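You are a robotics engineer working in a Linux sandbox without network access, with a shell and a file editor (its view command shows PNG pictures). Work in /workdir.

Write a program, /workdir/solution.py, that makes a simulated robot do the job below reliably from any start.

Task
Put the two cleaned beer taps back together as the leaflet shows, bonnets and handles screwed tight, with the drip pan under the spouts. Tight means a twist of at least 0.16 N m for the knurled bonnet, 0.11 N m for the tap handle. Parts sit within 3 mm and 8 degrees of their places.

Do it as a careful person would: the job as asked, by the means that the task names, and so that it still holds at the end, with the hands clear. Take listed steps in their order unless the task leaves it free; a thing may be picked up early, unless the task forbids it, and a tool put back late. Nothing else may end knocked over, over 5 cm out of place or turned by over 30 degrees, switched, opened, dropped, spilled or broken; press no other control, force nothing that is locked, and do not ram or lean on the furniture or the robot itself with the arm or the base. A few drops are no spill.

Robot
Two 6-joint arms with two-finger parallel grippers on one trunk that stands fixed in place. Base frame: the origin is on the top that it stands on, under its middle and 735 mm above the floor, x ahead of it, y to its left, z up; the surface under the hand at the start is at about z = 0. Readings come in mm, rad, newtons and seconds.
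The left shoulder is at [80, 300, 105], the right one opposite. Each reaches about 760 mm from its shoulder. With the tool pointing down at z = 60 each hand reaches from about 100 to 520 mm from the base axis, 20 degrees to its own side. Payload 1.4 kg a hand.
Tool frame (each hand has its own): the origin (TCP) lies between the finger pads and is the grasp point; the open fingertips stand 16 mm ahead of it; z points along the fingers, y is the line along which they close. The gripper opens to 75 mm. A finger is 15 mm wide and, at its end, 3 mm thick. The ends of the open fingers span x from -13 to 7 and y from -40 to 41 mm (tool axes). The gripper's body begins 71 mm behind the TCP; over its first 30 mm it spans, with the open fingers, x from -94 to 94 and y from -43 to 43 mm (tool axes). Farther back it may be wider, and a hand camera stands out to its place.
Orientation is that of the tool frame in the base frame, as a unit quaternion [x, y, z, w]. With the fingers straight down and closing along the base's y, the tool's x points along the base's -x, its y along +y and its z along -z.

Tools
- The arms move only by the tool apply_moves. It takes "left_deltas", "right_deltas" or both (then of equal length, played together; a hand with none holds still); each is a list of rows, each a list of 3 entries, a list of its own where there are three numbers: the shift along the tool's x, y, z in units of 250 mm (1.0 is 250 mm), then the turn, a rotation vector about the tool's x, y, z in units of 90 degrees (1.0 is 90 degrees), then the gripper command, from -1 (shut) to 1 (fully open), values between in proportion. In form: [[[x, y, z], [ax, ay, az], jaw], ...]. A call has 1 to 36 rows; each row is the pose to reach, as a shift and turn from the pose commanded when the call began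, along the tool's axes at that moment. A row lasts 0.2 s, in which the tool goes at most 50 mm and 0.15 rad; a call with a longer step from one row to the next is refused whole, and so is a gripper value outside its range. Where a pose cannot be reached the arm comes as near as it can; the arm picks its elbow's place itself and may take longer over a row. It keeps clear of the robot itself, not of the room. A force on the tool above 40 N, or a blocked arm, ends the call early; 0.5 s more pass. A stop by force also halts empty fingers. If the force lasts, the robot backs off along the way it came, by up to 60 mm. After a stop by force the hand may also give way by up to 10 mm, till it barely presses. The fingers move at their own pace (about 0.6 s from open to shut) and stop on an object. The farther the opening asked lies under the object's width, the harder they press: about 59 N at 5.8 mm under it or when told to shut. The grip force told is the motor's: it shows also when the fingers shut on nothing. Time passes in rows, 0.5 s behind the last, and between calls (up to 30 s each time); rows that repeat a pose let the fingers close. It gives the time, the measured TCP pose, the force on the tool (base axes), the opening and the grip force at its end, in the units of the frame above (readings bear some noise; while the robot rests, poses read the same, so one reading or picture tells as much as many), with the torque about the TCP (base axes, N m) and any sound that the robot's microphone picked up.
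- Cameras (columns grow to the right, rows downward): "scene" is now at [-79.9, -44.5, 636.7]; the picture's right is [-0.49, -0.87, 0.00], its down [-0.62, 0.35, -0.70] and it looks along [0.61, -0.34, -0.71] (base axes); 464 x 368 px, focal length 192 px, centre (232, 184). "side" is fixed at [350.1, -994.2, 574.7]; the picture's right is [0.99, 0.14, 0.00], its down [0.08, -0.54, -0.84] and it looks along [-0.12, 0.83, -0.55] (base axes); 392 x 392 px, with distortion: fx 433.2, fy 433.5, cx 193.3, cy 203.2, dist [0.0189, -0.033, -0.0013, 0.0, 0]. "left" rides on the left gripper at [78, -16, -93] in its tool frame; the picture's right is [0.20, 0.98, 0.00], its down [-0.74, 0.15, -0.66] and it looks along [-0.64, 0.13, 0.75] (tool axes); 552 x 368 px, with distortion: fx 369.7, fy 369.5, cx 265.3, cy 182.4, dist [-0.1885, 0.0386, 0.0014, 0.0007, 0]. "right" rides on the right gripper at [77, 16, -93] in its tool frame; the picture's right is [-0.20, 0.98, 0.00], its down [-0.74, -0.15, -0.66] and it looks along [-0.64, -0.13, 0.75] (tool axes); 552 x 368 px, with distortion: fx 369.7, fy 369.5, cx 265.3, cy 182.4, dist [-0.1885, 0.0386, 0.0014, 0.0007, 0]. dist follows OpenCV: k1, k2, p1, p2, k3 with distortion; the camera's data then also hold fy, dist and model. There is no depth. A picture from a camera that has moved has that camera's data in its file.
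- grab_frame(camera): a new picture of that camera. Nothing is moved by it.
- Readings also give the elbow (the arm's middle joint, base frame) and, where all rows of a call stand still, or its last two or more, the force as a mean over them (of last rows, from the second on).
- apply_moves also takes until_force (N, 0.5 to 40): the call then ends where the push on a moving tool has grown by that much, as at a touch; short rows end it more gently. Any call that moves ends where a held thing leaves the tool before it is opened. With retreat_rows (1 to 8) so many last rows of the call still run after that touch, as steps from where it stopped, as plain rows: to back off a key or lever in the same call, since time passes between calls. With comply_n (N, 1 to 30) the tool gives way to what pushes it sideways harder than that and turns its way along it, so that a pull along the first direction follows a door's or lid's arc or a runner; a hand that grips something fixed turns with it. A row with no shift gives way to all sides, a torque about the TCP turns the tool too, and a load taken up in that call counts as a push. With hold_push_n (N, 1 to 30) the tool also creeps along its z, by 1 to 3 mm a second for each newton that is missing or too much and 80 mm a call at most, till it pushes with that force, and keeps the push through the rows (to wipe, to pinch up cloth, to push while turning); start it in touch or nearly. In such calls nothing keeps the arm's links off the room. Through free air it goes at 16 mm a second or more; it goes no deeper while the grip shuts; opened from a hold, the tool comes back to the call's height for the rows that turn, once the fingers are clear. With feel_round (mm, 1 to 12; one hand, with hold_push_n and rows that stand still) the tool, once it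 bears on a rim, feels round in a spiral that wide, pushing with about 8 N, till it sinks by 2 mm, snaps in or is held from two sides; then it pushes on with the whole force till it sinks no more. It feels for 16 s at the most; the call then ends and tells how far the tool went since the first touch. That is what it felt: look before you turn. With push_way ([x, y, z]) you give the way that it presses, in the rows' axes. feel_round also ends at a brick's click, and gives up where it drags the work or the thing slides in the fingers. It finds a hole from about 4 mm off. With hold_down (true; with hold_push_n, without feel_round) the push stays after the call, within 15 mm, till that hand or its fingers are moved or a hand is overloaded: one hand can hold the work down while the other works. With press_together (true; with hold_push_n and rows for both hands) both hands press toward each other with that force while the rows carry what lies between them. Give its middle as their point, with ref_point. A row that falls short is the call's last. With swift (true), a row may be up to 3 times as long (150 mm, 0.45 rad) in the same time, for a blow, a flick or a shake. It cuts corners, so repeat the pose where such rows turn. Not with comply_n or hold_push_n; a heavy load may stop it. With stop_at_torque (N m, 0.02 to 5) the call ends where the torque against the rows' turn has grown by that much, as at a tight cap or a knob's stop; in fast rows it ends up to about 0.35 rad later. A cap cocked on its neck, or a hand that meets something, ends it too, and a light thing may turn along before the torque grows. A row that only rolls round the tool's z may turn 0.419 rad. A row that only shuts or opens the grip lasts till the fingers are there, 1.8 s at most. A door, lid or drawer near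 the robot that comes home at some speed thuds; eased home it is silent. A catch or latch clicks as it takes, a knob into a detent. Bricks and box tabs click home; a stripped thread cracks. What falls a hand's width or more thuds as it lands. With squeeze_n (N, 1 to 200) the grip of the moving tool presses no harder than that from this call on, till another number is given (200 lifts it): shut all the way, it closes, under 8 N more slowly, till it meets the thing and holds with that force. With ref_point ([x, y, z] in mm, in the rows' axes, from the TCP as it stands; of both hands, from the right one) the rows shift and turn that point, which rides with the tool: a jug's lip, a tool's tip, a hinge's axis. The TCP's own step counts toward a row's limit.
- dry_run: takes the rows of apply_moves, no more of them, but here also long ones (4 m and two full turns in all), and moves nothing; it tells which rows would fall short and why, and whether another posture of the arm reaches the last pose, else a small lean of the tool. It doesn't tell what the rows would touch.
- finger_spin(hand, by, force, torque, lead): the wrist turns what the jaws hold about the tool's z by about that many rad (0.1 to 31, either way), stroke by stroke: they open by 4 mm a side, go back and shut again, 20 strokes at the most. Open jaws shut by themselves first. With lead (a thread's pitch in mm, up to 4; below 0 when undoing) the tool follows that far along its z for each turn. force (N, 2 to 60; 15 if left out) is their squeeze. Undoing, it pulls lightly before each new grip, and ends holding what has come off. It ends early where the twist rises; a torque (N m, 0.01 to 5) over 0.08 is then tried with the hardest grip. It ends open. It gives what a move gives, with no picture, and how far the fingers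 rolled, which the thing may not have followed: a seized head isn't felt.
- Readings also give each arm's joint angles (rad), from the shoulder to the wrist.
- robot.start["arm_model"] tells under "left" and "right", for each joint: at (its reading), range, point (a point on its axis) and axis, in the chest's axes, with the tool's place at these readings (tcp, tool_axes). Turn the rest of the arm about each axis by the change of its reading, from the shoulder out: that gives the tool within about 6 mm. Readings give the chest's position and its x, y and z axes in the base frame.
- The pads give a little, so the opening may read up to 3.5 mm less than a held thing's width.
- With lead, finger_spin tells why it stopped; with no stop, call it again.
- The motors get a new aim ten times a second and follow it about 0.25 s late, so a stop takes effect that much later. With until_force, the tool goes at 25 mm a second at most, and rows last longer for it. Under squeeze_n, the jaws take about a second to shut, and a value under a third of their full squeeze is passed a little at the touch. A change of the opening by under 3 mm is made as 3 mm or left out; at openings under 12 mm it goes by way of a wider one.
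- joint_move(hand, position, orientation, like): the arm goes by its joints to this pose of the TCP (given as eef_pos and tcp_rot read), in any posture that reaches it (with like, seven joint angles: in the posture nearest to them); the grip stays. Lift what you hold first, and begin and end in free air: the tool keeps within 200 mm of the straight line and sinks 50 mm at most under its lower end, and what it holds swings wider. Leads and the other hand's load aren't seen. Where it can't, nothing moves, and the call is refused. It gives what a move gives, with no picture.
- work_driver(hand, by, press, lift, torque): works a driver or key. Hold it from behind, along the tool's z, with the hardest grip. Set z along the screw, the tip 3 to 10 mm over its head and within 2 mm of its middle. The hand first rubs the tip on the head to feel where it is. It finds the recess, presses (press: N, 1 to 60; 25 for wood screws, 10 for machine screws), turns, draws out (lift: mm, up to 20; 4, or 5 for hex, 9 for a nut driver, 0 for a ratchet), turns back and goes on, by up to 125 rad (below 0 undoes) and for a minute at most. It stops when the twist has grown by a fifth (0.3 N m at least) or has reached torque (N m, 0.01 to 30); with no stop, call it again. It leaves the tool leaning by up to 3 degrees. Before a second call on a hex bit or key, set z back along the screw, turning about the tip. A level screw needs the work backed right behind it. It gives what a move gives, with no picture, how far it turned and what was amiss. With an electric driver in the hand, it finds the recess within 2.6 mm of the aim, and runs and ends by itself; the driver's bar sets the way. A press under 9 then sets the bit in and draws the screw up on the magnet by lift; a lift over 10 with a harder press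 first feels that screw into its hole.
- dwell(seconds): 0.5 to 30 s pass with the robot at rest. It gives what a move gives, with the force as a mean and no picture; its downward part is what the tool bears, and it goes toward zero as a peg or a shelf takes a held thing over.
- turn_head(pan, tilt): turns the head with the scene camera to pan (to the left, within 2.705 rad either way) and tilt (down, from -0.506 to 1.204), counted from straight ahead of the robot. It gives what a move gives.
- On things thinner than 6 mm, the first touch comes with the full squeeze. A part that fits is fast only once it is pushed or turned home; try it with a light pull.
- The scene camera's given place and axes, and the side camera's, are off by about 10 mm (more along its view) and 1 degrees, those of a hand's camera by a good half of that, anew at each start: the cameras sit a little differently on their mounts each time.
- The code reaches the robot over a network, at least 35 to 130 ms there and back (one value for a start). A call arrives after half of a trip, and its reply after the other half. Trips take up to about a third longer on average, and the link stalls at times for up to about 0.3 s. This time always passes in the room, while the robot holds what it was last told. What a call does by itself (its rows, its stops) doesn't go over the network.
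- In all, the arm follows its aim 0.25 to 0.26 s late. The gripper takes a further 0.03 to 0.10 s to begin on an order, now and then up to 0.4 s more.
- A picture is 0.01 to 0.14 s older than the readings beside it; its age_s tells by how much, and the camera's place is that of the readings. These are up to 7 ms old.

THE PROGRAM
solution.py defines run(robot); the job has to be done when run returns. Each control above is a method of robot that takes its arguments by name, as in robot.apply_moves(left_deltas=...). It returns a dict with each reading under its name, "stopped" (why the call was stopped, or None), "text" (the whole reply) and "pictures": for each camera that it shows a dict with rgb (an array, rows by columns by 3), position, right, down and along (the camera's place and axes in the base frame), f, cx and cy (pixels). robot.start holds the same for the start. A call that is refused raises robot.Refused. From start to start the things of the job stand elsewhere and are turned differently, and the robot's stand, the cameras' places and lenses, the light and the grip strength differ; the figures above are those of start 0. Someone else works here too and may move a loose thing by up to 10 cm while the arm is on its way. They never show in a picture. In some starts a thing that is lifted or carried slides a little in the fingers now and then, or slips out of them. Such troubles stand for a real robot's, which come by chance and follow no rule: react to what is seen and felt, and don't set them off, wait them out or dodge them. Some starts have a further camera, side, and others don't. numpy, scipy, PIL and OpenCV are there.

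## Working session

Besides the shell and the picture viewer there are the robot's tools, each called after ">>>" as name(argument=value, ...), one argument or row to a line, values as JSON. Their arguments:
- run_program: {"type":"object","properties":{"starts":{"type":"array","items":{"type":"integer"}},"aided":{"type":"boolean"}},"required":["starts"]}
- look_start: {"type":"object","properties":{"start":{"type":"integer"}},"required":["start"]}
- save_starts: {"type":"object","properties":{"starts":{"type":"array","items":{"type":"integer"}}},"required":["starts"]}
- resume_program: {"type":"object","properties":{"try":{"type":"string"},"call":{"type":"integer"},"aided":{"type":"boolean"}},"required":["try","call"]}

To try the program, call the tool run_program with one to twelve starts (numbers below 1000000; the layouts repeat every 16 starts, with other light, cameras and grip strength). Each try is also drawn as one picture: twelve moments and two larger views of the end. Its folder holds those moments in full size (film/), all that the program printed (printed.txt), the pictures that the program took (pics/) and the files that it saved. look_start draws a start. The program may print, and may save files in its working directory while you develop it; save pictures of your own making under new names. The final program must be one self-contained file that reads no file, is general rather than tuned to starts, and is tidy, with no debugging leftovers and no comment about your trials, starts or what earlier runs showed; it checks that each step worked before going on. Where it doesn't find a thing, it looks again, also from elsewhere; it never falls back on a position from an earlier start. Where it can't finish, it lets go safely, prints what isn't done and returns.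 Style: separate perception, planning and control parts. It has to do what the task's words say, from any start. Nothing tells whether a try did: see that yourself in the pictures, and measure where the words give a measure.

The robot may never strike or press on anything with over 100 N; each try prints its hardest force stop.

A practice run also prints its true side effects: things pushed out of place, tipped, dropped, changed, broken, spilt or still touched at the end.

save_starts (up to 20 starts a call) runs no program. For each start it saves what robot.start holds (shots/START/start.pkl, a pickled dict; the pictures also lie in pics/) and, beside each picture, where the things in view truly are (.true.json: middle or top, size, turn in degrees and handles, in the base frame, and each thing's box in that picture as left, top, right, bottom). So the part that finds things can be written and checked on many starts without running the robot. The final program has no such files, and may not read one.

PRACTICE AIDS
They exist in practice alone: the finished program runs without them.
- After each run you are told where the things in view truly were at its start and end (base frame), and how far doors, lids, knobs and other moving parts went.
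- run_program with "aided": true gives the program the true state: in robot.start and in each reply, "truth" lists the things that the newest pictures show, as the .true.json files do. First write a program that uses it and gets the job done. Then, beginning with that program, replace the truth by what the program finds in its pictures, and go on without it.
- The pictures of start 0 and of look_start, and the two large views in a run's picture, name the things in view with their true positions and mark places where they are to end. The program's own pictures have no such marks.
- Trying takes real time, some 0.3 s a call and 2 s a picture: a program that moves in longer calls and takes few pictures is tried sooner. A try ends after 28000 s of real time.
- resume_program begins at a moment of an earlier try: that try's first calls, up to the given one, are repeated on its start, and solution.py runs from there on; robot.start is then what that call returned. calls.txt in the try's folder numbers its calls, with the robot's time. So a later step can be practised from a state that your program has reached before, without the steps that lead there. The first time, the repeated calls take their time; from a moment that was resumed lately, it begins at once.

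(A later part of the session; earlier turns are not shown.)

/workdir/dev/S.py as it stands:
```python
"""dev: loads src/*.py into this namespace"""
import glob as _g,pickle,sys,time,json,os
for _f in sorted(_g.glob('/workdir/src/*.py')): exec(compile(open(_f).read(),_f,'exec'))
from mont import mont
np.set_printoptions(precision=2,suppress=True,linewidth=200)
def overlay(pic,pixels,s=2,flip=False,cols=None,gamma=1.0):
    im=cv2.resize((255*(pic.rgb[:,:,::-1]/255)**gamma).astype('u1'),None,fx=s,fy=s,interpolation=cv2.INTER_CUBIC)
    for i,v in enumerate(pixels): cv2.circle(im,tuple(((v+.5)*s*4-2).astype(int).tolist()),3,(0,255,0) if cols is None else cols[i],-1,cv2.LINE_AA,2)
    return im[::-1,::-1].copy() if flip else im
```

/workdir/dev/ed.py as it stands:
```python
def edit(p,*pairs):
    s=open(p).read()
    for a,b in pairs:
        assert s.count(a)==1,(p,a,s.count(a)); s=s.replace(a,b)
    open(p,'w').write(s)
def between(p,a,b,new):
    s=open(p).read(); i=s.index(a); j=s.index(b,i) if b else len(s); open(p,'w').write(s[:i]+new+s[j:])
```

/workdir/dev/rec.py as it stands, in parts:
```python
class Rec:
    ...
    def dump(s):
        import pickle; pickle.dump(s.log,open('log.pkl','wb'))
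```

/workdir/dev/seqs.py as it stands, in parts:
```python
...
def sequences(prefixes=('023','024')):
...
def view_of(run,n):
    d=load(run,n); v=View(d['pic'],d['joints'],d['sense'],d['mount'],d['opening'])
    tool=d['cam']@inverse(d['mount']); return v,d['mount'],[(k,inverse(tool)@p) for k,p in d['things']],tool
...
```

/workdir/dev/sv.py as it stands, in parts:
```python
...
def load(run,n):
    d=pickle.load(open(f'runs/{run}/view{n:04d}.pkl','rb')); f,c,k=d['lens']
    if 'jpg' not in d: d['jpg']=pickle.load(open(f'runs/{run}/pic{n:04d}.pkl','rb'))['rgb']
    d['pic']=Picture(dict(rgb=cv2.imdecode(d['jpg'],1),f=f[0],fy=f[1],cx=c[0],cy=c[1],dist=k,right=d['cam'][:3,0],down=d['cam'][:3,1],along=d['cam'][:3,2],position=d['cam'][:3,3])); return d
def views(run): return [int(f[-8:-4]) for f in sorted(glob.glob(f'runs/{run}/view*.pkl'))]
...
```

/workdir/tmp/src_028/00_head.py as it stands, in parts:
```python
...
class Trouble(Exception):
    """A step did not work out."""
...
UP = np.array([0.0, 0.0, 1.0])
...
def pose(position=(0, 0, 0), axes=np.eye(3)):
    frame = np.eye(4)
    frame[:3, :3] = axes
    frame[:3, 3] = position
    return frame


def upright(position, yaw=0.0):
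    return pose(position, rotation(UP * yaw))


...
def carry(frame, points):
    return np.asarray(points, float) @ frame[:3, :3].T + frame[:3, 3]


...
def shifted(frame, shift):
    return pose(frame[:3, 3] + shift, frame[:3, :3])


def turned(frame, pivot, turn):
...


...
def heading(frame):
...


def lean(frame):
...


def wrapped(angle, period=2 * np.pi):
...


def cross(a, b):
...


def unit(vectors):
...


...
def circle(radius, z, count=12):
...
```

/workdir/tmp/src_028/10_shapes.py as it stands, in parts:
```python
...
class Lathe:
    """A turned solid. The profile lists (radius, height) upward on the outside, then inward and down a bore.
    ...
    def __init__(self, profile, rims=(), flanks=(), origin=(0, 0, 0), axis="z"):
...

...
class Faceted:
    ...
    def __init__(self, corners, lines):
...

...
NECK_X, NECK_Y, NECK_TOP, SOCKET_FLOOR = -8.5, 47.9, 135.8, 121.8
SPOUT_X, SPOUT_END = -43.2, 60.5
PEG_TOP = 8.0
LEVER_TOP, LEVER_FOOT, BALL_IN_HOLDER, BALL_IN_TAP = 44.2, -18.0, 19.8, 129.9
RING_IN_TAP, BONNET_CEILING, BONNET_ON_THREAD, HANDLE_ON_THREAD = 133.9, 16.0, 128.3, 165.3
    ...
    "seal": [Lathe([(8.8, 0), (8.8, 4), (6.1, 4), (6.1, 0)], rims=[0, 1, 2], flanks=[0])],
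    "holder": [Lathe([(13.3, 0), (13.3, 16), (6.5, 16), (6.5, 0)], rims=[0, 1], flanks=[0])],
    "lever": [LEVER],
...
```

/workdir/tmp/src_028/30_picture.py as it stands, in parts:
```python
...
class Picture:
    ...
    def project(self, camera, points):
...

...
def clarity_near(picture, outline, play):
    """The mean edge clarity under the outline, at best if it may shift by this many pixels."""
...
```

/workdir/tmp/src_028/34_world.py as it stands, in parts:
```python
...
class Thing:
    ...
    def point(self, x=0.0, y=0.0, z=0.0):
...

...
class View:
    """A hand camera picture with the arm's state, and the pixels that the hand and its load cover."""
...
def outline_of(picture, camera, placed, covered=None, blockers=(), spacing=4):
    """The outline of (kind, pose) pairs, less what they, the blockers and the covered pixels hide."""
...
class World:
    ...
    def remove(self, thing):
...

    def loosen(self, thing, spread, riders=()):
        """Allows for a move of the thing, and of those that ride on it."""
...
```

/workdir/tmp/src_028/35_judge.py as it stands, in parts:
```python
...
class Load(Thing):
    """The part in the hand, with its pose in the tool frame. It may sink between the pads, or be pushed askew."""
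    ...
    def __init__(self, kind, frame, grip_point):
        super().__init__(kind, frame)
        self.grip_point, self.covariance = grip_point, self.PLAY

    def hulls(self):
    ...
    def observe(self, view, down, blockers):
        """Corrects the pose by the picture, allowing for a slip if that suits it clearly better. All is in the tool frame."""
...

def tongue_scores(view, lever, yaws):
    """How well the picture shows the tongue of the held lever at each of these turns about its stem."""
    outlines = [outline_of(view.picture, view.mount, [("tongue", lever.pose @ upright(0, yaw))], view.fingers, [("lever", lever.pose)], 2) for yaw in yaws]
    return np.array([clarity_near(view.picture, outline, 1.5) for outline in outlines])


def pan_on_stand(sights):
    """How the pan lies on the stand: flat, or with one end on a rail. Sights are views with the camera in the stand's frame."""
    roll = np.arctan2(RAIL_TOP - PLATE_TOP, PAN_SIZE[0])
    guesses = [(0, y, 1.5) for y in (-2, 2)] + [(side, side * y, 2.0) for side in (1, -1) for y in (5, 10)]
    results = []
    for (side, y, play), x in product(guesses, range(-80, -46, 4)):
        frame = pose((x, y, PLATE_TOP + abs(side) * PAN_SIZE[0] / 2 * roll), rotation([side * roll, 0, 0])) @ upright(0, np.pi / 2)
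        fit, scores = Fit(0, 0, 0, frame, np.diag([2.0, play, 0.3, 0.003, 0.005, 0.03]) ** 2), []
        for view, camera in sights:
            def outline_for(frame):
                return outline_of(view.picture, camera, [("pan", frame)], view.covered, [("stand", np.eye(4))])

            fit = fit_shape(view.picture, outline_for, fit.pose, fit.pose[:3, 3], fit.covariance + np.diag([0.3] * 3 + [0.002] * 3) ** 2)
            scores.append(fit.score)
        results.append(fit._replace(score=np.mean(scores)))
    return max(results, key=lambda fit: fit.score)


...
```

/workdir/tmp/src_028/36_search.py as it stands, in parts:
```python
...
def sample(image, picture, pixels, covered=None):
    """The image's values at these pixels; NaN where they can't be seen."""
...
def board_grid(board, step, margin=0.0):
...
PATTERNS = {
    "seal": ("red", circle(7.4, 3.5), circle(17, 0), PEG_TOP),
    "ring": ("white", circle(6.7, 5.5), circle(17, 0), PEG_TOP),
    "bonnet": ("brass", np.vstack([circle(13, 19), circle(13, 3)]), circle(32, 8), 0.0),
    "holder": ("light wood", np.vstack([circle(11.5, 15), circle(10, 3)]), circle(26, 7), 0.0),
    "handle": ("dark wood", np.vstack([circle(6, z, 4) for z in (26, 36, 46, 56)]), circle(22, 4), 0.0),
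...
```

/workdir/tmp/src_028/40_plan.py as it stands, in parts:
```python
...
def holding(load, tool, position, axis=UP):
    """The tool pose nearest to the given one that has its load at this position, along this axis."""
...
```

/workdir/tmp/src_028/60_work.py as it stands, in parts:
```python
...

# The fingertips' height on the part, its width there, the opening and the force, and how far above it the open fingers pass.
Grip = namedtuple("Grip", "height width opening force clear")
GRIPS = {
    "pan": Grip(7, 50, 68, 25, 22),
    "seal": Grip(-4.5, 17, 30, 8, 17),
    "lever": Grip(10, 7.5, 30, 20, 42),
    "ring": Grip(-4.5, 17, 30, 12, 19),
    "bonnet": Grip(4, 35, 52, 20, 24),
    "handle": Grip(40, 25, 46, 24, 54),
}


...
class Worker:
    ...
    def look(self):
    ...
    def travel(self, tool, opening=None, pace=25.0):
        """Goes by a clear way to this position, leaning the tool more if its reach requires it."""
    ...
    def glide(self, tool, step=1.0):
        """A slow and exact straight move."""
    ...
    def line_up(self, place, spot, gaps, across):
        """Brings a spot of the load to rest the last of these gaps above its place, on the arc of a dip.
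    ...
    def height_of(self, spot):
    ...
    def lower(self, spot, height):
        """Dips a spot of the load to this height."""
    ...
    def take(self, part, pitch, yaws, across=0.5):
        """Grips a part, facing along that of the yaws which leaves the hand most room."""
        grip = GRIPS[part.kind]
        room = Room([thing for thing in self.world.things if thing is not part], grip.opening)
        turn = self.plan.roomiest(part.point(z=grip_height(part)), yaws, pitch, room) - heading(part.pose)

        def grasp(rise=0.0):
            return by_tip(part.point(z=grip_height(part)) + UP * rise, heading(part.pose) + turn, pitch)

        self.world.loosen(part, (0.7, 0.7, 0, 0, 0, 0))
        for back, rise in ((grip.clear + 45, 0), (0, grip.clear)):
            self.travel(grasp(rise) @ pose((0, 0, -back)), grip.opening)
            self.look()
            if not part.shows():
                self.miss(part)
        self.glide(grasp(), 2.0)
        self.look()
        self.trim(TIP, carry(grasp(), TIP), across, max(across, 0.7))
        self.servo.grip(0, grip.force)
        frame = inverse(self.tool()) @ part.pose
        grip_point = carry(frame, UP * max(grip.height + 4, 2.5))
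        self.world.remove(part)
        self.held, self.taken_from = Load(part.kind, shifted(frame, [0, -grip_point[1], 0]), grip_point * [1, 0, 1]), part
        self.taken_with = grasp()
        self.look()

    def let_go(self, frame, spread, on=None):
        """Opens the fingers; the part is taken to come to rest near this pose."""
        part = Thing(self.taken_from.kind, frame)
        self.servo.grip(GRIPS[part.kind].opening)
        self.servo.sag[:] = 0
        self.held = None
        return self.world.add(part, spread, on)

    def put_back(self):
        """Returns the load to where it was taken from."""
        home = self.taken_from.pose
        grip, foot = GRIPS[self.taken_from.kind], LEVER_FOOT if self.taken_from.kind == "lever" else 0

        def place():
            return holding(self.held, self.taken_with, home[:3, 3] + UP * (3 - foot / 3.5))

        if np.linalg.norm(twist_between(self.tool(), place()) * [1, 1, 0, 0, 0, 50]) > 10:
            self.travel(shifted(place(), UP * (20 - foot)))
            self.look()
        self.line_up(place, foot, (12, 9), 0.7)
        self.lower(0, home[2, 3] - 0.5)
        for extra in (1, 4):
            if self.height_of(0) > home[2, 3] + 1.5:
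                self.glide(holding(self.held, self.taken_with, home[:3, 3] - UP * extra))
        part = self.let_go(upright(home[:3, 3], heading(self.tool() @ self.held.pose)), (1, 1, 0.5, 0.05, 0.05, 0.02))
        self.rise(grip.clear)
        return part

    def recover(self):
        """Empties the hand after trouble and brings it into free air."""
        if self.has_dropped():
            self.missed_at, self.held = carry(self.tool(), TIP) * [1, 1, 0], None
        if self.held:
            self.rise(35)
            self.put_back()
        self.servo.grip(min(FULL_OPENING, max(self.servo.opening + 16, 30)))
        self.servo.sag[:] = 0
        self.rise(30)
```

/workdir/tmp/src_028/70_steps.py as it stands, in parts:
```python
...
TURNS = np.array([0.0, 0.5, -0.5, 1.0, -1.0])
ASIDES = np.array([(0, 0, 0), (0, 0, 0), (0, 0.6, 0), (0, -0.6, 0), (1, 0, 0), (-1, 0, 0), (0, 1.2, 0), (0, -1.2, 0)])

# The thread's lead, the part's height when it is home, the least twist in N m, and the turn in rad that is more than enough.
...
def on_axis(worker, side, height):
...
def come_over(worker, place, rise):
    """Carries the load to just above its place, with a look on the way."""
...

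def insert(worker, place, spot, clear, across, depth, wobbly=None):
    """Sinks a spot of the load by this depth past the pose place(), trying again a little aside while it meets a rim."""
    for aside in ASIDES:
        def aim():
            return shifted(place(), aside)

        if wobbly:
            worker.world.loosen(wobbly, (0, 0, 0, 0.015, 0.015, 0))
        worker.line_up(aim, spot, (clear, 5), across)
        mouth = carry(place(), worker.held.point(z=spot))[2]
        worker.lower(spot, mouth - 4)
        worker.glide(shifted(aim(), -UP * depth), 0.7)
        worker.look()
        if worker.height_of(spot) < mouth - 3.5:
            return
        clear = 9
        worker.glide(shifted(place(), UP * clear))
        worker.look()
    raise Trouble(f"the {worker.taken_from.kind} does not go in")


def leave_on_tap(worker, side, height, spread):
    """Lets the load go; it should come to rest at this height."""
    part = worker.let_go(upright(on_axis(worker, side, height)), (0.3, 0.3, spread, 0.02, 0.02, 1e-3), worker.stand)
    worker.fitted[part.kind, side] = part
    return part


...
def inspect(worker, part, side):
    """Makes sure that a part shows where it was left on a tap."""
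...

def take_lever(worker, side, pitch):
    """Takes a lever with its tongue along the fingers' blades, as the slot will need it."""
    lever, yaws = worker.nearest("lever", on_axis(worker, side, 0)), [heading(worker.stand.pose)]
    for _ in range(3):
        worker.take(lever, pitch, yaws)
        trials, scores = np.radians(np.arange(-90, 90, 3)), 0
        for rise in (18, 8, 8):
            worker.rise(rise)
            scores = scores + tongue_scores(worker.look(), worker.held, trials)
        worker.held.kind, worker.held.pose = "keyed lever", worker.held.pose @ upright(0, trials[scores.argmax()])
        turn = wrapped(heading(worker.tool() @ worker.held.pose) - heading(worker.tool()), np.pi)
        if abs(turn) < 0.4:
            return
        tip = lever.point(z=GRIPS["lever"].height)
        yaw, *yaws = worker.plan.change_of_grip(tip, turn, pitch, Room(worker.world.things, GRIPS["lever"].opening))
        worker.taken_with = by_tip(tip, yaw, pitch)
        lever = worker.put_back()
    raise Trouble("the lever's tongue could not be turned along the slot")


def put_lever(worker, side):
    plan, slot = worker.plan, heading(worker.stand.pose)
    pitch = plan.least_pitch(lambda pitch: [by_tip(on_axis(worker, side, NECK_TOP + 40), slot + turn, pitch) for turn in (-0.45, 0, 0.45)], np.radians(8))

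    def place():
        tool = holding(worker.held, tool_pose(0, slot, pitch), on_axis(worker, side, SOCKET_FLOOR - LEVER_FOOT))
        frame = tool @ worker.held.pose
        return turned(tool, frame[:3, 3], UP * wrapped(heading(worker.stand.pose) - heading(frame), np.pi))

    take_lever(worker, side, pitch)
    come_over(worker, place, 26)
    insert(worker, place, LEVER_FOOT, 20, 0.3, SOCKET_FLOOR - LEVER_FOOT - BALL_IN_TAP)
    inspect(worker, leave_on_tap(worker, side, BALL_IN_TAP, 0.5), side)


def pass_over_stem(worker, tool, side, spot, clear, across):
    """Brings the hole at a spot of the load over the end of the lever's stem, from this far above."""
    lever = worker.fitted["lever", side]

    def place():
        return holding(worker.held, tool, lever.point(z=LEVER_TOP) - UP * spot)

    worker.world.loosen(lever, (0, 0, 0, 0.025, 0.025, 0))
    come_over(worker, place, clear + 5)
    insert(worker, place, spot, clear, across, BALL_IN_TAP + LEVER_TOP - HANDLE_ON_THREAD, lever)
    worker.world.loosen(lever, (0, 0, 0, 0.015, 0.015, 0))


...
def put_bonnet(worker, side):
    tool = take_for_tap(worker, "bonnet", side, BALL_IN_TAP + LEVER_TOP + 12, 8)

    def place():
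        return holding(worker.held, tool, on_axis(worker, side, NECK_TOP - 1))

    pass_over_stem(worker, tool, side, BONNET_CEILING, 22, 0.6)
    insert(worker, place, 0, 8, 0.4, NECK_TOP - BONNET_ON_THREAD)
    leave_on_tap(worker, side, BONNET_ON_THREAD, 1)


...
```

View /workdir/tmp/m.png

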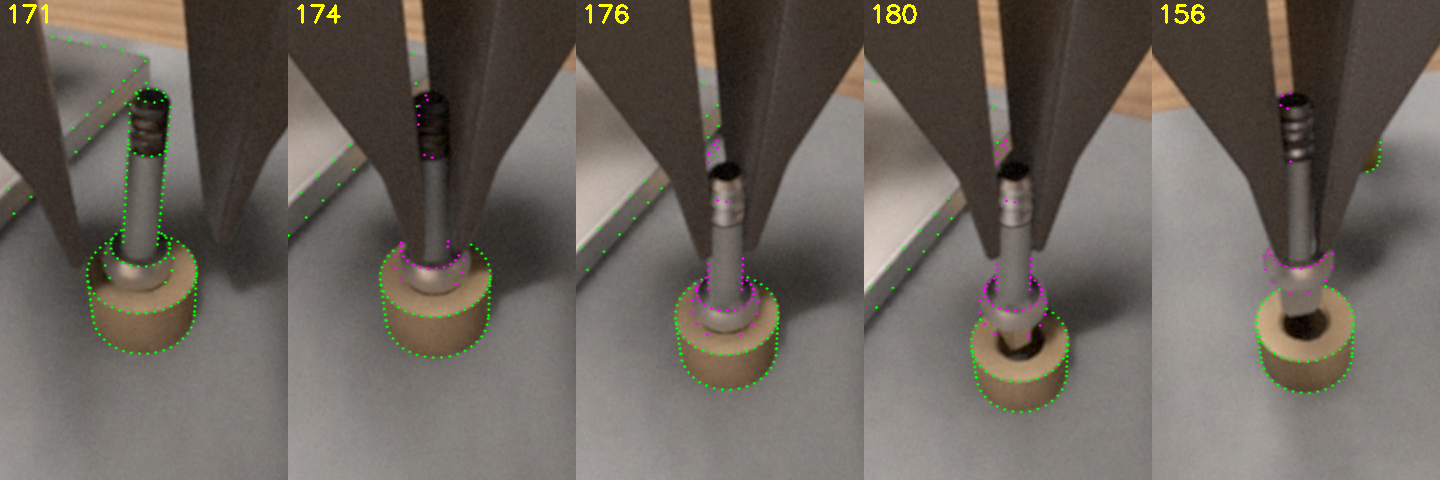

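```bash
cd /workdir && export PYTHONPATH=$PYTHONPATH:dev && cat > dev/lv1.py <<'E'
"""true tilt and offset of parts just before each grip, and the belief"""
from sv import *
import collections
R=collections.defaultdict(list)
for d in sorted(glob.glob('runs/02[3-8]*')):
    run=d[5:]
    if not os.path.exists(d+'/log.pkl'): continue
    L={n:r for n,name,r in pickle.load(open(d+'/log.pkl','rb'))}; V=views(run); prev=None; cnt=collections.Counter()
    for n in V:
        v=pickle.load(open(f'{d}/view{n:04d}.pkl','rb'))
        if v['held'] and prev is not None and not prev[1]['held']:
            k=v['held'][0]; H=v['tool']@v['held'][1]
            f=min([t[1] for t in prev[1]['things'] if t[0]==k],key=lambda f:np.linalg.norm((f-H)[:3,3]))
            ts=[t for t in L[prev[0]].get('truth',[]) if t['name'].split()[-1]==k]
            if ts:
                t=min(ts,key=lambda t:np.linalg.norm(np.array(t['centre'][:2])-H[:2,3])); key=(k,round(H[1,3]/100)); cnt[key]+=1
                R[k,cnt[key]>1].append((t['tilt'],np.degrees(lean(f)),np.degrees(v['held'][1][1,2])))
        prev=(n,v)
for k,r in R.items():
    r=np.array(r); print(k,len(r),'true',collections.Counter(r[:,0].tolist()),'belief',np.percentile(r[:,1],[50,90,100]),'y-lean in hand',np.percentile(np.abs(r[:,2]),[50,90,100]))
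E
python dev/lv1.py; python dev/slid.py $(ls runs | grep -E '^02[3468]') 2>&1 | cut -c1-200 | head -50
```

```text
('pan', False) 36 true Counter({0.0: 36}) belief [0.17 0.25 0.36] y-lean in hand [0.21 0.66 0.81]
('seal', False) 68 true Counter({0.0: 68}) belief [0.01 0.02 0.03] y-lean in hand [0.18 0.38 0.55]
('lever', False) 64 true Counter({0.0: 59, 2.0: 4, 1.0: 1}) belief [0.25 0.61 2.13] y-lean in hand [0.13 0.39 1.2 ]
('lever', True) 40 true Counter({2.0: 10, 6.0: 9, 5.0: 7, 0.0: 5, 3.0: 4, 1.0: 3, 4.0: 2}) belief [2.38 5.12 5.54] y-lean in hand [0.43 4.23 6.49]
('ring', False) 58 true Counter({0.0: 58}) belief [0.03 0.08 0.13] y-lean in hand [0.19 0.45 0.63]
('bonnet', False) 55 true Counter({0.0: 55}) belief [0.04 0.07 0.09] y-lean in hand [0.14 0.38 0.58]
('handle', False) 53 true Counter({0.0: 53}) belief [0.12 0.15 0.22] y-lean in hand [0.21 0.56 1.47]
('pan', True) 1 true Counter({0.0: 1}) belief [0.04 0.04 0.04] y-lean in hand [0.44 0.44 0.44]
('bonnet', True) 2 true Counter({0.0: 2}) belief [0.02 0.02 0.02] y-lean in hand [0.17 0.25 0.27]
023_start3 pan 46:[0,0,0]-1 48:[-1,0,1]-1 51:[2,-2,-2]1 54:[1,-1,-2]-0 56:[1,-1,-2]0
023_start4 pan 43:[0,0,0]-1 45:[0,0,1]1 48:[0,-3,0]1 53:[1,-2,0]1 55:[0,-1,-1]0
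023_start6 bonnet 453:[0,0,0]-0 455:[0,0,1]0 457:[0,-1,5]2 459:[1,-1,5]0 464:[1,-2,6]0 469:[1,-2,5]0 471:[1,-1,6]-3
024_start4 seal 133:[0,0,0]-0 135:[0,0,0]-0 137:[2,-3,-2]-1 139:[-1,-1,0]1 142:[-1,-1,1]-0 148:[0,-1,1]-0 152:[-1,-1,1]-0
024_start4 ring 275:[0,0,0]-1 277:[0,1,-1]1 279:[3,2,-2]-1 281:[0,0,1]1 285:[0,1,0]-0 289:[1,0,0]-1 292:[0,1,0]1
024_start4 ring 307:[0,0,0]-0 309:[1,0,-1]1 311:[2,-3,-3]-1 313:[-1,-2,1]1 316:[0,-1,1]-0 321:[0,-1,0]-0 324:[0,-1,0]-0
024_start7 lever 201:[0,0,0]-3 203:[0,-1,1]-3 205:[0,0,0]-3 207:[0,-1,0]-4 209:[0,-1,-1]-2 211:[0,-2,0]-1 215:[2,-1,0]-2 220:[1,-1,0]-2 226:[2,-1,0]-2 228:[2,-2,0]-2
024_start8 seal 89:[0,0,0]-0 91:[1,0,0]-0 93:[2,0,-1]-1 95:[0,0,0]-1 100:[0,0,0]-1 106:[1,0,0]-0
024_start8 ring 250:[0,0,0]-0 252:[1,-1,0]-0 254:[2,1,-1]-0 256:[1,0,0]0 260:[1,0,0]0 266:[1,0,0]0 269:[1,0,-1]-0
024_start13 seal 85:[0,0,0]-1 87:[0,0,0]-0 89:[2,1,-1]-2 91:[1,-1,0]0 96:[1,-1,-1]-1
024_start13 ring 266:[0,0,0]-0 268:[1,1,0]-0 270:[3,0,-1]-0 272:[1,0,0]0 276:[1,0,0]-0 279:[1,0,0]-0
024_start14 seal 137:[0,0,0]-0 139:[1,0,0]1 141:[0,-1,2]-1 143:[0,-1,3]-0 147:[0,-1,3]0
024_start15 lever 181:[0,0,0]-0 183:[0,0,0]0 185:[0,1,0]0 187:[0,0,0]-0 189:[1,-3,0]-0 191:[1,-2,0]-0 196:[1,-2,0]-0 202:[1,-2,0]-0 204:[1,-2,0]0
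024_start15 lever 223:[0,0,0]-0 225:[1,0,3]-0 227:[0,0,2]-0 229:[0,0,3]0 231:[0,0,4]-0 233:[0,1,3]-0 238:[0,0,4]0 240:[0,0,3]0
024_start15 bonnet 346:[0,0,0]-0 348:[4,0,8]-0 350:[3,-1,7]1 352:[3,-1,8]1 356:[3,-1,8]0 358:[4,-1,8]0 364:[3,0,7]1 369:[3,-1,7]-0 371:[3,-1,8]-2
024_start17 bonnet 369:[0,0,0]-0 371:[1,0,-1]0 373:[0,-2,0]0 375:[0,-1,0]-0 380:[0,-1,4]1 383:[0,-1,5]1 389:[0,-1,5]1 391:[1,-1,5]-2
024_start18 pan 45:[0,0,0]-1 47:[-1,0,0]1 50:[-2,-1,6]-1 53:[-1,0,6]-0 55:[-1,0,6]-1
024_start18 ring 246:[0,0,0]-0 248:[0,0,-1]1 250:[3,1,1]-1 252:[1,1,2]1 256:[0,0,2]-1 259:[0,0,2]1
026_start19 seal 85:[0,0,0]1 87:[1,0,0]0 89:[3,1,-1]-1 91:[1,0,0]0 95:[0,1,0]-1 101:[0,0,0]0 106:[1,0,0]0
026_start19 seal 122:[0,0,0]-0 124:[0,0,-1]-0 126:[3,0,-1]-1 128:[0,0,0]1 131:[0,0,-1]-1 134:[0,0,0]-1 137:[0,0,0]-1
026_start19 ring 273:[0,0,0]-0 275:[1,1,0]-0 277:[4,1,-1]-1 279:[1,1,1]0 282:[1,1,1]-0 286:[1,1,1]-0 289:[1,1,0]-0 291:[1,1,0]-0
026_start19 handle 770:[0,0,0]0 772:[0,-1,-1]1 774:[-1,-2,-1]-0 776:[-3,-1,-1]0 781:[-1,-2,0]-1 784:[-2,-1,-1]-0
026_start20 ring 255:[0,0,0]-0 257:[1,0,0]-0 259:[4,0,0]-1 261:[1,0,0]1 264:[2,0,0]-1 269:[1,0,0]-0 272:[1,0,0]-1 275:[2,0,0]-0 277:[1,0,-1]0
026_start20 ring 290:[0,0,0]-0 292:[1,-1,-1]1 294:[2,-1,2]-1 296:[0,-1,3]-0 301:[1,-1,2]0 303:[0,-1,3]-1 306:[0,-1,2]-1 308:[1,-1,3]1
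026_start27 pan 47:[0,0,0]-0 49:[-2,1,1]0 52:[-3,0,0]0 55:[-2,0,0]-1 57:[-1,0,0]0
026_start29 lever 167:[0,0,0]-3 169:[0,0,-1]-4 171:[1,-1,0]-4 173:[1,-1,0]-4 175:[0,0,0]-4 177:[0,-1,0]-3 180:[0,0,1]-4 186:[0,0,0]-3 192:[0,-1,0]-3 198:[0,-1,0]-3 202:[1,-1,0]-3 204:[0,-1,1]-3 208:[1
026_start30 ring 366:[0,0,0]-0 368:[1,0,0]1 370:[1,0,2]-1 372:[0,0,3]-1 375:[0,-1,2]-1 378:[0,-1,3]-2 381:[1,0,2]-1 383:[0,-1,2]-3
028_start28 lever 174:[0,0,0]-5 176:[5,1,11]1 178:[5,1,11]1 180:[5,1,11]-0 182:[4,-2,12]8 186:[5,-2,12]8
028_start31 pan 48:[0,0,0]-0 50:[0,0,0]-0 53:[1,0,3]-1 57:[1,0,3]-1 59:[1,0,3]0
028_start31 ring 270:[0,0,0]-0 272:[0,-1,0]-1 274:[3,0,2]-0 276:[2,0,2]-0 280:[1,0,2]0 282:[1,0,2]0 285:[1,0,3]0 287:[2,0,2]-1
028_start31 bonnet 375:[0,0,0]-0 377:[0,-1,0]-0 379:[1,-2,4]1 381:[1,-1,5]2 385:[1,-1,4]1 388:[2,-2,5]1 391:[1,-1,4]-2 395:[1,-1,4]1 397:[1,-1,5]1 400:[1,-2,5]-1
028_start33 seal 102:[0,0,0]-1 104:[1,1,0]-0 106:[3,0,0]-1 108:[0,0,0]1 113:[0,0,0]-1 116:[1,-1,0]-1
028_start33 ring 344:[0,0,0]-0 346:[0,0,0]-0 348:[3,0,0]1 350:[0,-1,0]-0 353:[0,0,0]-0 357:[1,0,0]-0 360:[1,0,0]-0 362:[1,0,0]0
028_start34 pan 46:[0,0,0]-1 48:[-1,0,0]-0 51:[-1,-2,1]0 54:[1,-2,1]-0 56:[0,-1,1]-1
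028_start34 seal 127:[0,0,0]-0 129:[1,0,0]1 131:[3,0,-1]-1 133:[0,0,0]1 137:[-1,0,1]-0 140:[0,0,0]-1
028_start34 ring 335:[0,0,0]-1 337:[1,0,0]-0 339:[3,-1,-1]-1 341:[0,1,0]1 345:[-1,0,1]-0 347:[0,0,1]-1 350:[0,0,0]-1 352:[-1,0,0]-1
028_start35 seal 121:[0,0,0]1 123:[1,0,0]0 125:[3,-1,-1]-1 127:[0,-1,0]0 131:[0,0,0]-0
028_start35 lever 146:[0,0,0]-0 148:[0,0,0]0 150:[1,0,0]0 152:[1,0,0]0 154:[-1,-2,0]0 161:[0,-2,0]-0 163:[0,-2,0]-0
028_start35 ring 255:[0,0,0]-0 257:[1,0,0]-0 259:[3,1,0]-1 261:[0,0,1]0 265:[1,0,1]-1 268:[1,1,0]-0 270:[0,1,0]-0
028_start39 seal 86:[0,0,0]2 88:[0,0,0]2 90:[3,0,-1]-0 92:[0,0,-1]0 96:[1,0,-1]0
028_start39 ring 248:[0,0,0]-0 250:[1,0,0]-0 252:[3,0,0]-0 254:[1,0,0]-1 257:[1,0,1]0 260:[1,0,0]0 262:[1,0,0]0
028_start40 seal 90:[0,0,0]-1 92:[1,0,-1]-0 94:[3,0,-1]-1 96:[0,0,0]-1 101:[0,0,0]-1 104:[0,-1,-1]-1 106:[1,-1,-1]-1
028_start46 lever 165:[0,0,0]-5 167:[0,0,0]-5 169:[0,0,1]-5 171:[0,0,1]-5 173:[-1,1,0]1 175:[1,1,1]6 180:[0,1,0]4 183:[1,1,0]4 185:[1,1,1]6 188:[0,2,1]4 191:[0,2,0]4 194:[1,1,0]4 196:[0,1,1]5 199:[1,1
028_start46 lever 339:[0,0,0]-5 341:[0,0,0]-5 343:[0,0,1]-4 345:[0,0,0]-4 347:[0,1,0]-3 349:[0,1,1]0 354:[0,2,1]-3 360:[0,1,1]-3 363:[0,1,1]-3 366:[0,1,1]-3 368:[0,1,0]-2 371:[0,1,0]-3 377:[0,2,0]-3 3
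028_start46 bonnet 510:[0,0,0]-0 512:[0,0,0]0 514:[0,0,0]-0 516:[1,0,0]-0 521:[0,-1,0]0 524:[0,0,0]0 528:[1,0,0]0 531:[1,0,-1]5
028_start60 bonnet 349:[0,0,0]-0 351:[1,0,-1]0 353:[0,0,0]-0 355:[0,-1,1]1 359:[1,-1,5]2 363:[1,0,5]2 366:[1,-1,5]0 369:[1,-1,4]2 372:[1,0,5]-1
```

```bash
cd /workdir && cat dev/bench.py dev/seqs.py dev/tong.py dev/ins2.py
```

```text
"""re-track saved held sequences: bench.py kind [verbose run]"""
from seqs import *
from multiprocessing import Pool
SPOT={'lever':LEVER_FOOT}
def start(c):
    k,f=c[0][1]; gp=carry(f,UP*(GRIPS[k].height+4)); return Load(k,f.copy(),gp*[1,0,1])
def track(a):
    run,c=a; h=start(c); out=[]; k=h.kind
    for n,(kind,old) in c:
        v,mount,bl,tool=view_of(run,n)
        if kind!=h.kind:
            x=(inverse(h.pose)@old)[:3,0]; h.kind,h.pose=kind,h.pose@upright(0,np.arctan2(x[1],x[0]))
        b=h.point(z=SPOT.get(k,0)); h.observe(v,-tool[2,:3],bl)
        out.append((n,h.point(z=SPOT.get(k,0)),h.pose[:3,2].copy(),[(f[0],f[1],f[2],f[3]) for f in h.fits],h.match,carry(old,UP*SPOT.get(k,0)),np.degrees(lean(tool@h.pose))))
    return run,k,out
if __name__=='__main__':
    S=[s for s in pickle.load(open('tmp/seqs.pkl','rb')) if s[1][0][1][0] in sys.argv[1].split(',')]
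    with Pool(2) as p: R=p.map(track,S)
    pickle.dump(R,open('tmp/bench.pkl','wb'))
    for run,k,out in R:
        s=[]
        for a,b in zip(out,out[1:]):
            d=b[1]-a[1]
            if np.linalg.norm(d)>1.0 or b[4]<.55: s.append(f'{b[0]}:{d.round(1).tolist()} {np.degrees(np.linalg.norm(b[2]-a[2])):.0f}° '.replace(', ',',')+'/'.join(f'{f[0]*100:.0f}' for f in b[3])+f' m{b[4]:.2f} n{b[3][0][2]}')
        if s: print(run,k,' | '.join(s)[:300])
    E=[]
    for run,k,out in R:
        if k!='lever': continue
        L={n:r for n,name,r in pickle.load(open(f'runs/{run}/log.pkl','rb'))}
        for o in out:
            ts=[t for t in L[o[0]].get('truth',[]) if t['name'].endswith('lever') and t['centre'][2]>60]
            if ts: E.append(o[6]-max(ts,key=lambda t:t['centre'][2])['tilt'])
    if E: print('lever lean error',np.percentile(np.abs(E),[50,80,95,100]),'match',np.percentile([o[4] for r in R for o in r[2]],[0,2,10,50]))
"""held sequences from saved views"""
from sv import *
def sequences(prefixes=('023','024')):
    out=[]
    for run in sorted([d.split('/')[-1] for p in prefixes for d in glob.glob(f'runs/{p}*')],key=lambda d:(d[:3],int(d.split('start')[1]))):
        cur=[]
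        for n in views(run):
            h=pickle.load(open(f'runs/{run}/view{n:04d}.pkl','rb'))['held']
            if h: cur.append((n,h))
            elif cur: out.append((run,cur)); cur=[]
    return out
def view_of(run,n):
    d=load(run,n); v=View(d['pic'],d['joints'],d['sense'],d['mount'],d['opening'])
    tool=d['cam']@inverse(d['mount']); return v,d['mount'],[(k,inverse(tool)@p) for k,p in d['things']],tool
if __name__=='__main__':
    S=sequences(); pickle.dump(S,open('tmp/seqs.pkl','wb'))
    import collections
    print(collections.Counter(c[0][1][0] for r,c in S),sum(len(c) for r,c in S))
    # true in-hand position along each sequence
    for run,c in S:
        L={n:r for n,name,r in pickle.load(open(f'runs/{run}/log.pkl','rb')) if n in dict(c)}
        k=c[0][1][0]; P=[]
        for n,h in c:
            d=pickle.load(open(f'runs/{run}/view{n:04d}.pkl','rb')); tool=d['cam']@inverse(d['mount'])
            ts=[t for t in L[n].get('truth',[]) if t['name'].split()[-1]==k]
            if ts:
                t=min(ts,key=lambda t:np.linalg.norm(np.array(t['centre'])-tool[:3,3])); P.append((n,carry(inverse(tool),np.array(t['centre'])-[0,0,9]),t['tilt'],np.degrees(lean(tool@h[1]))))
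        if run.endswith('start14') or run=='024_start3': print(run,k,' '.join(f'{n}:{p.round(0).astype(int).tolist()}{t}/{l:.0f}'.replace(' ','') for n,p,t,l in P)[:330])
from sv import *
def cases(pats):
    for d in sorted(sum([glob.glob(f'runs/{r}*') for r in pats],[])):
        run=d.split('/')[1]; L={n:r for n,name,r in pickle.load(open(d+'/log.pkl','rb'))}; seq=[]
        for v in views(run):
            D=pickle.load(open(f'{d}/view{v:04d}.pkl','rb'))
            if D['held'] and D['held'][0]=='lever': seq.append(v)
            else:
                if len(seq)==4:
                    out=[]; tr=None
                    for n in seq[1:]:
                        D=load(run,n); H=D['cam']@inverse(D['mount'])@D['held'][1]
                        ts=[t for t in L[n].get('truth',[]) if t['name']=='tap lever' and np.linalg.norm(t['centre']-H[:3,3])<45]
                        if ts: tr=wrapped(np.radians(ts[0]['yaw']+90)-heading(H),np.pi)
                        out.append((View(D['pic'],D['joints'],D['sense'],D['mount'],D['opening']),Thing('lever',D['held'][1])))
                    if tr is not None: yield run,seq,out,tr
                seq=[]
if __name__=='__main__':
    ims=[]
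    for run,seq,out,tr in cases(sys.argv[1:]):
        view,lever=out[-1]; u=view.picture.project(view.mount,lever.point(z=-8)).astype(int); s=4
        o=outline_of(view.picture,view.mount,[("tongue",lever.pose@upright(0,tr))],view.fingers,[("lever",lever.pose)],4)
        im=overlay(view.picture,o.pixels,s,True,[(0,255,0)]*len(o),.75); u=view.picture.size-1-u; im=im[(u[1]-24)*s:(u[1]+28)*s,(u[0]-24)*s:(u[0]+24)*s].copy()
        cv2.putText(im,f'{run[9:]} {np.degrees(tr):.0f}',(2,14),0,.5,(0,255,255),1); ims.append(im)
    mont(ims,6,1)
"""lever tries: believed foot x,y before / after, true yaw, true tilt, height after"""
from sv import *
import re,collections
for d in sorted(sum([glob.glob(f'runs/{r}*') for r in sys.argv[1:]],[])):
    run=d.split('/')[1]; L={n:r for n,name,r in pickle.load(open(d+'/log.pkl','rb'))}; task=None; tries=collections.defaultdict(list); prev=''; V=views(run)
    for l in open(d+'/trace.txt'):
        m=re.match(r'\[(\d+)\|\d+\] (.*)',l)
        if not m: continue
        n,t=int(m.group(1)),m.group(2)
        if t.startswith('CHECKPOINT'): task=t.split()[1]
        if t.startswith('glide') and prev.startswith('dip') and task[:3]=='lev': tries[task].append(n)
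        prev=t
    def state(v):
        D=pickle.load(open(f'{d}/view{v:04d}.pkl','rb')); f=inverse(D['things'][0][1])@D['cam']@inverse(D['mount'])@D['held'][1]; p=carry(f,UP*LEVER_FOOT)
        T=L[v].get('truth',[]); ts=[t for t in T if t['name']=='tap lever' and t['centre'][2]>145 and (t['centre'][1]+262)*p[1]>0]
        return p-[NECK_X,np.sign(p[1])*NECK_Y,SOCKET_FLOOR],np.degrees(wrapped(heading(f),np.pi)),ts and (round((ts[0]['yaw'])%180-90),ts[0]['tilt'],ts[0]['centre'][2])
    for task,ns in tries.items():
        s=''
        for n in ns[:7]:
            a=state([v for v in V if v<n][-1])
            if a[0][2]<-50: continue
            b=state([v for v in V if v>n][0])
            s+=f" [{b[0][0]:.1f},{a[0][1]:.1f}>{b[0][1]:.1f} z{b[0][2]:.0f} y{b[1]:.0f}/{a[2] and a[2][0]}]"
        print(run[1:].replace('_start','/'),task[5:],s)
```

```bash
cd /workdir && export PYTHONPATH=$PYTHONPATH:dev && python - <<'E'
from ed import *
edit('src/10_shapes.py',
("PEG_TOP = 8.0\n","PEG_TOP, HOLDER_TOP = 8.0, 16.0\n"),
("Lathe([(13.3, 0), (13.3, 16), (6.5, 16), (6.5, 0)]","Lathe([(13.3, 0), (13.3, HOLDER_TOP), (6.5, HOLDER_TOP), (6.5, 0)]"))
edit('src/35_judge.py',
('''        super().__init__(kind, frame)
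        self.grip_point, self.covariance = grip_point, self.PLAY
''','''        """The part as it stood between the open fingers; the pads centre it and lay its axis in their plane."""
        squared = turned(frame, grip_point, cross(frame[:3, 2], unit(frame[:3, 2] * [1, 0, 1])))
        super().__init__(kind, shifted(squared, [0, -grip_point[1], 0]))
        self.grip_point, self.covariance = grip_point * [1, 0, 1], self.PLAY
'''))
between('src/35_judge.py','def tongue_scores','def pan_on_stand','''def turn_of_tongue(sights):
    """The turn about its stem at which the held lever's tongue shows best. Sights are views with the lever's pose in the tool frame."""
    def clarity(view, frame, yaw):
        outline = outline_of(view.picture, view.mount, [("tongue", frame @ upright(0, yaw))], view.fingers, [("lever", frame)], 2)
        return clarity_near(view.picture, outline, 1.5)

    yaws = np.radians(np.arange(-90, 90, 3))
    scores = np.array([sum(clarity(*each, yaw) for each in sights) for yaw in yaws])
    return yaws[sum(np.roll(scores, shift) for shift in range(-3, 4)).argmax()]


''')
edit('src/60_work.py',
('''# The fingertips' height on the part, its width there, the opening and the force, and how far above it the open fingers pass.
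Grip = namedtuple("Grip", "height width opening force clear")
GRIPS = {
    "pan": Grip(7, 50, 68, 25, 22),
    "seal": Grip(-4.5, 17, 30, 8, 17),
    "lever": Grip(10, 7.5, 30, 20, 42),
    "ring": Grip(-4.5, 17, 30, 12, 19),
    "bonnet": Grip(4, 35, 52, 20, 24),
    "handle": Grip(40, 25, 46, 24, 54),
}
''','''# The fingertips' height on the part, its width there, the opening and the force, how far above it the open fingers pass,
# and the lift that frees it from its peg or holder.
Grip = namedtuple("Grip", "height width opening force clear lift")
GRIPS = {
    "pan": Grip(7, 50, 68, 25, 22, 7),
    "seal": Grip(-4.5, 17, 30, 8, 17, 7),
    "lever": Grip(10, 7.5, 30, 20, 42, 14.2),
    "ring": Grip(-4.5, 17, 30, 12, 19, 7),
    "bonnet": Grip(4, 35, 52, 20, 24, 7),
    "handle": Grip(40, 25, 46, 24, 54, 10),
}

# Where one try after another aims when a part meets a rim: ahead, to the side, and turned about the vertical.
ASIDES = np.array([(0, 0, 0), (0, 0, 0), (0, 0.6, 0), (0, -0.6, 0), (1, 0, 0), (-1, 0, 0), (0, 1.2, 0), (0, -1.2, 0), (2, 0, 0), (-2, 0, 0)])
KEYED_ASIDES = np.vstack([np.outer([0, -1, 1, -2, 2, -3, 3], (0, 0, 0.14)), ASIDES[2:6]])
'''),
('''        grip_point = carry(frame, UP * max(grip.height + 4, 2.5))
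        self.world.remove(part)
        self.held, self.taken_from = Load(part.kind, shifted(frame, [0, -grip_point[1], 0]), grip_point * [1, 0, 1]), part
        self.taken_with = grasp()
        self.look()
''','''        self.world.remove(part)
        self.held = Load(part.kind, frame, carry(frame, UP * max(grip.height + 4, 2.5)))
        self.taken_from, self.taken_with = part, grasp()
        self.look()

    def insert(self, place, spot, clear, across, depth, asides=ASIDES):
        """Sinks a spot of the load by this depth past the pose place(), trying again a little aside while it meets a rim."""
        def aim():
            tool = turned(place(), carry(place(), self.held.point(z=spot)), UP * yaw)
            return shifted(tool, carry(upright(0, heading(tool)), (-ahead, -aside, 0)))

        for ahead, aside, yaw in asides:
            self.line_up(aim, spot, (clear, 5), across)
            mouth = carry(place(), self.held.point(z=spot))[2]
            self.lower(spot, mouth - 4)
            self.glide(shifted(aim(), -UP * depth), 0.7)
            self.look()
            if self.height_of(spot) < mouth - 3.5:
                return
            clear = 9
            self.glide(shifted(aim(), UP * clear))
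            self.look()
        raise Trouble(f"the {self.taken_from.kind} does not go in")
'''))
between('src/60_work.py','    def put_back','    def recover','''    def put_back(self):
        """Returns the load to where it was taken from."""
        home = self.taken_from.position
        grip, foot = GRIPS[self.taken_from.kind], LEVER_FOOT if self.taken_from.kind == "lever" else 0

        def place():
            return holding(self.held, self.taken_with, home + UP * grip.lift)

        self.travel(shifted(place(), UP * 25))
        self.look()
        self.insert(place, foot, 9, 0.7, grip.lift, 3 * ASIDES)
        part = self.let_go(upright(home, heading(self.tool() @ self.held.pose)), (1, 1, 0.5, 0.05, 0.05, 0.02))
        self.rise(grip.clear)
        return part

''')
edit('src/70_steps.py',
('ASIDES = np.array([(0, 0, 0), (0, 0, 0), (0, 0.6, 0), (0, -0.6, 0), (1, 0, 0), (-1, 0, 0), (0, 1.2, 0), (0, -1.2, 0)])\n',''),
('''def leave_on_tap(worker, side, height, spread):
    """Lets the load go; it should come to rest at this height."""
    part = worker.let_go(upright(on_axis(worker, side, height)), (0.3, 0.3, spread, 0.02, 0.02, 1e-3), worker.stand)
''','''def leave_on_tap(worker, side, height, spread, tilt=0.02):
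    """Lets the load go; it should come to rest at this height, within about this spread and tilt."""
    part = worker.let_go(upright(on_axis(worker, side, height)), (0.3, 0.3, spread, tilt, tilt, 1e-3), worker.stand)
'''),
('''def take_lever(worker, side, pitch):''','''def lift_lever(worker):
    """Lifts the held lever out of its holder and sees which way its tongue stands."""
    lever, sights = worker.held, []
    for _ in range(6):
        worker.rise(max(8, HOLDER_TOP + 4 - worker.height_of(LEVER_FOOT)))
        view = worker.look()
        if worker.height_of(LEVER_FOOT) > HOLDER_TOP - 2:
            sights.append((view, lever.pose))
        if len(sights) == 3:
            lever.kind, lever.pose = "keyed lever", lever.pose @ upright(0, turn_of_tongue(sights))
            return
    raise Trouble("the lever does not come out of its holder")


def take_lever(worker, side, pitch):'''),
('''        trials, scores = np.radians(np.arange(-90, 90, 3)), 0
        for rise in (18, 8, 8):
            worker.rise(rise)
            scores = scores + tongue_scores(worker.look(), worker.held, trials)
        worker.held.kind, worker.held.pose = "keyed lever", worker.held.pose @ upright(0, trials[scores.argmax()])
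''','''        lift_lever(worker)
'''),
('''    insert(worker, place, LEVER_FOOT, 20, 0.3, SOCKET_FLOOR - LEVER_FOOT - BALL_IN_TAP)
    inspect(worker, leave_on_tap(worker, side, BALL_IN_TAP, 0.5), side)
''','''    worker.insert(place, LEVER_FOOT, 20, 0.3, SOCKET_FLOOR - LEVER_FOOT - BALL_IN_TAP, KEYED_ASIDES)
    inspect(worker, leave_on_tap(worker, side, BALL_IN_TAP, 0.5, 0.003), side)
'''),
('''    worker.world.loosen(lever, (0, 0, 0, 0.025, 0.025, 0))
    come_over(worker, place, clear + 5)
    insert(worker, place, spot, clear, across, BALL_IN_TAP + LEVER_TOP - HANDLE_ON_THREAD, lever)
    worker.world.loosen(lever, (0, 0, 0, 0.015, 0.015, 0))
''','''    come_over(worker, place, clear + 5)
    worker.insert(place, spot, clear, across, BALL_IN_TAP + LEVER_TOP - HANDLE_ON_THREAD)
'''),
('    insert(worker, place, 0, 8, 0.4, NECK_TOP','    worker.insert(place, 0, 8, 0.4, NECK_TOP'))
between('src/70_steps.py','def insert(worker','def leave_on_tap','')
E
cat > dev/lv2.py <<'E'
"""re-track lever sequences offline: yaw and lean errors"""
from seqs import *
from multiprocessing import Pool
def track(a):
    run,c=a; L={n:r for n,name,r in pickle.load(open(f'runs/{run}/log.pkl','rb'))}; f=c[0][1][1]; h=Load('lever',f.copy(),carry(f,UP*14)); sights=[]; out=[]
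    for i,(n,(kind,old)) in enumerate(c[:8]):
        v,mount,bl,tool=view_of(run,n); h.observe(v,-tool[2,:3],bl)
        if 1<=i<=3: sights.append((v,h.pose))
        if i==3:
            h.kind,h.pose='keyed lever',h.pose@upright(0,turn_of_tongue(sights)); h.covariance=h.covariance+np.diag([.3,0,.3,0,LEAN,0])**2*(LEAN>0)
        H=tool@h.pose; ts=[t for t in L[n].get('truth',[]) if t['name']=='tap lever' and np.linalg.norm(t['centre']-H[:3,3])<45]
        if ts and 3<=i<=6: out.append((n,np.degrees(wrapped(np.radians(ts[0]['yaw']+90)-heading(H),np.pi)),np.degrees(lean(H)),ts[0]['tilt'],h.match,np.degrees(lean(tool@old)),np.degrees(wrapped(np.radians(ts[0]['yaw']+90)-heading(tool@old),np.pi))))
    return run,out
if __name__=='__main__':
    LEAN=float(sys.argv[1])
    if not os.path.exists('tmp/seqs2.pkl'): pickle.dump(sequences(('024','026','028')),open('tmp/seqs2.pkl','wb'))
    S=[s for s in pickle.load(open('tmp/seqs2.pkl','rb')) if s[1][0][1][0]=='lever' and len(s[1])>4]
    with Pool(2) as p: R=[r for r in p.map(track,S) if r[1]]
    A=np.array([o[-1] for r,o in R]); P=lambda x:np.percentile(np.abs(x),[50,80,95,100]).round(1)
    print(len(A),'yaw',A[:,1].mean().round(1),P(A[:,1]),'old',P(A[:,6]),'lean',P(A[:,2]-A[:,3]),'old',P(A[:,5]-A[:,3]),'match',np.percentile(A[:,4],[0,5,50]))
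    for r,o in R:
        if abs(o[-1][1])>8 or abs(o[-1][2]-o[-1][3])>2.5: print(r,np.array(o[-1]).round(1))
E
time python dev/lv2.py 0; python dev/lv2.py 0.04
```

```text
85 yaw 1.8 [ 2.8  3.5  6.3 66.5] old [ 3.3  6.1  8.7 54.7] lean [0.5 1.1 1.4 1.8] old [ 0.6  1.2  1.9 14.4] match [0.58 0.62 0.7 ]
028_start28 [186.  -66.5  14.6  16.    0.7   1.6 -54.7]
85 yaw 1.8 [ 2.8  3.5  6.3 66.6] old [ 3.3  6.1  8.7 54.7] lean [0.5 1.  1.4 9.1] old [ 0.6  1.2  1.9 14.4] match [0.56 0.6  0.7 ]
028_start28 [186.  -66.6   6.9  16.    0.6   1.6 -54.7]
real	1m51.488s
user	2m49.685s
sys	0m2.067s
```

```bash
cd /workdir && export PYTHONPATH=$PYTHONPATH:dev && cat > dev/h2.py <<'E'
from sv import *
board=upright((358,-260,0)); T=[];W=[];H=[]
for d in sorted(glob.glob('runs/02[468]*')):
  run=d[5:]; last=pickle.load(open(f'{d}/view0035.pkl','rb'))['things']
  for n in [n for n in views(run) if 9<n<=35][::2]:
    d=load(run,n); v=View(d['pic'],d['joints'],d['sense'],d['mount'],d['opening']); pic=d['pic']; cam=d['cam']
    logs=np.log(pic.sharp+6); g=sample(logs,pic,pic.project(cam,board_grid(board,8,-25)),v.covered); logs=logs-np.nanmedian(g,0)
    f=np.dstack([logs.mean(2),logs[...,0]-logs[...,1],logs[...,1]-logs[...,2]])
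    for k,p in d['things']:
        for kk,pts,out in (('holder',circle(11.5,15),T),('holder',circle(10,3),W),('handle',PATTERNS['handle'][1],H)):
            if k==kk and any(a==k and np.linalg.norm((b-p)[:3,3])<8 for a,b in last):
                s=sample(f,pic,pic.project(cam,carry(p,pts)),v.covered)
                if np.isfinite(s).all(): out.append(np.median(s,0))
for n,a in (('top',T),('wall',W),('handle',H)): print(n,len(a),np.percentile(a,[1,10,50,90,99],axis=0).T)
E
python dev/h2.py
```

```text
top 124 [[-0.19 -0.02  0.04  0.11  0.15]
 [ 0.11  0.12  0.14  0.15  0.25]
 [ 0.18  0.18  0.21  0.22  0.3 ]]
wall 138 [[-0.82 -0.73 -0.47 -0.38  0.02]
 [ 0.16  0.17  0.18  0.2   0.27]
 [ 0.24  0.25  0.26  0.29  0.7 ]]
handle 89 [[-1.29 -1.22 -1.17 -1.1  -0.95]
 [ 0.35  0.37  0.38  0.39  0.4 ]
 [ 0.26  0.27  0.28  0.3   0.32]]
```

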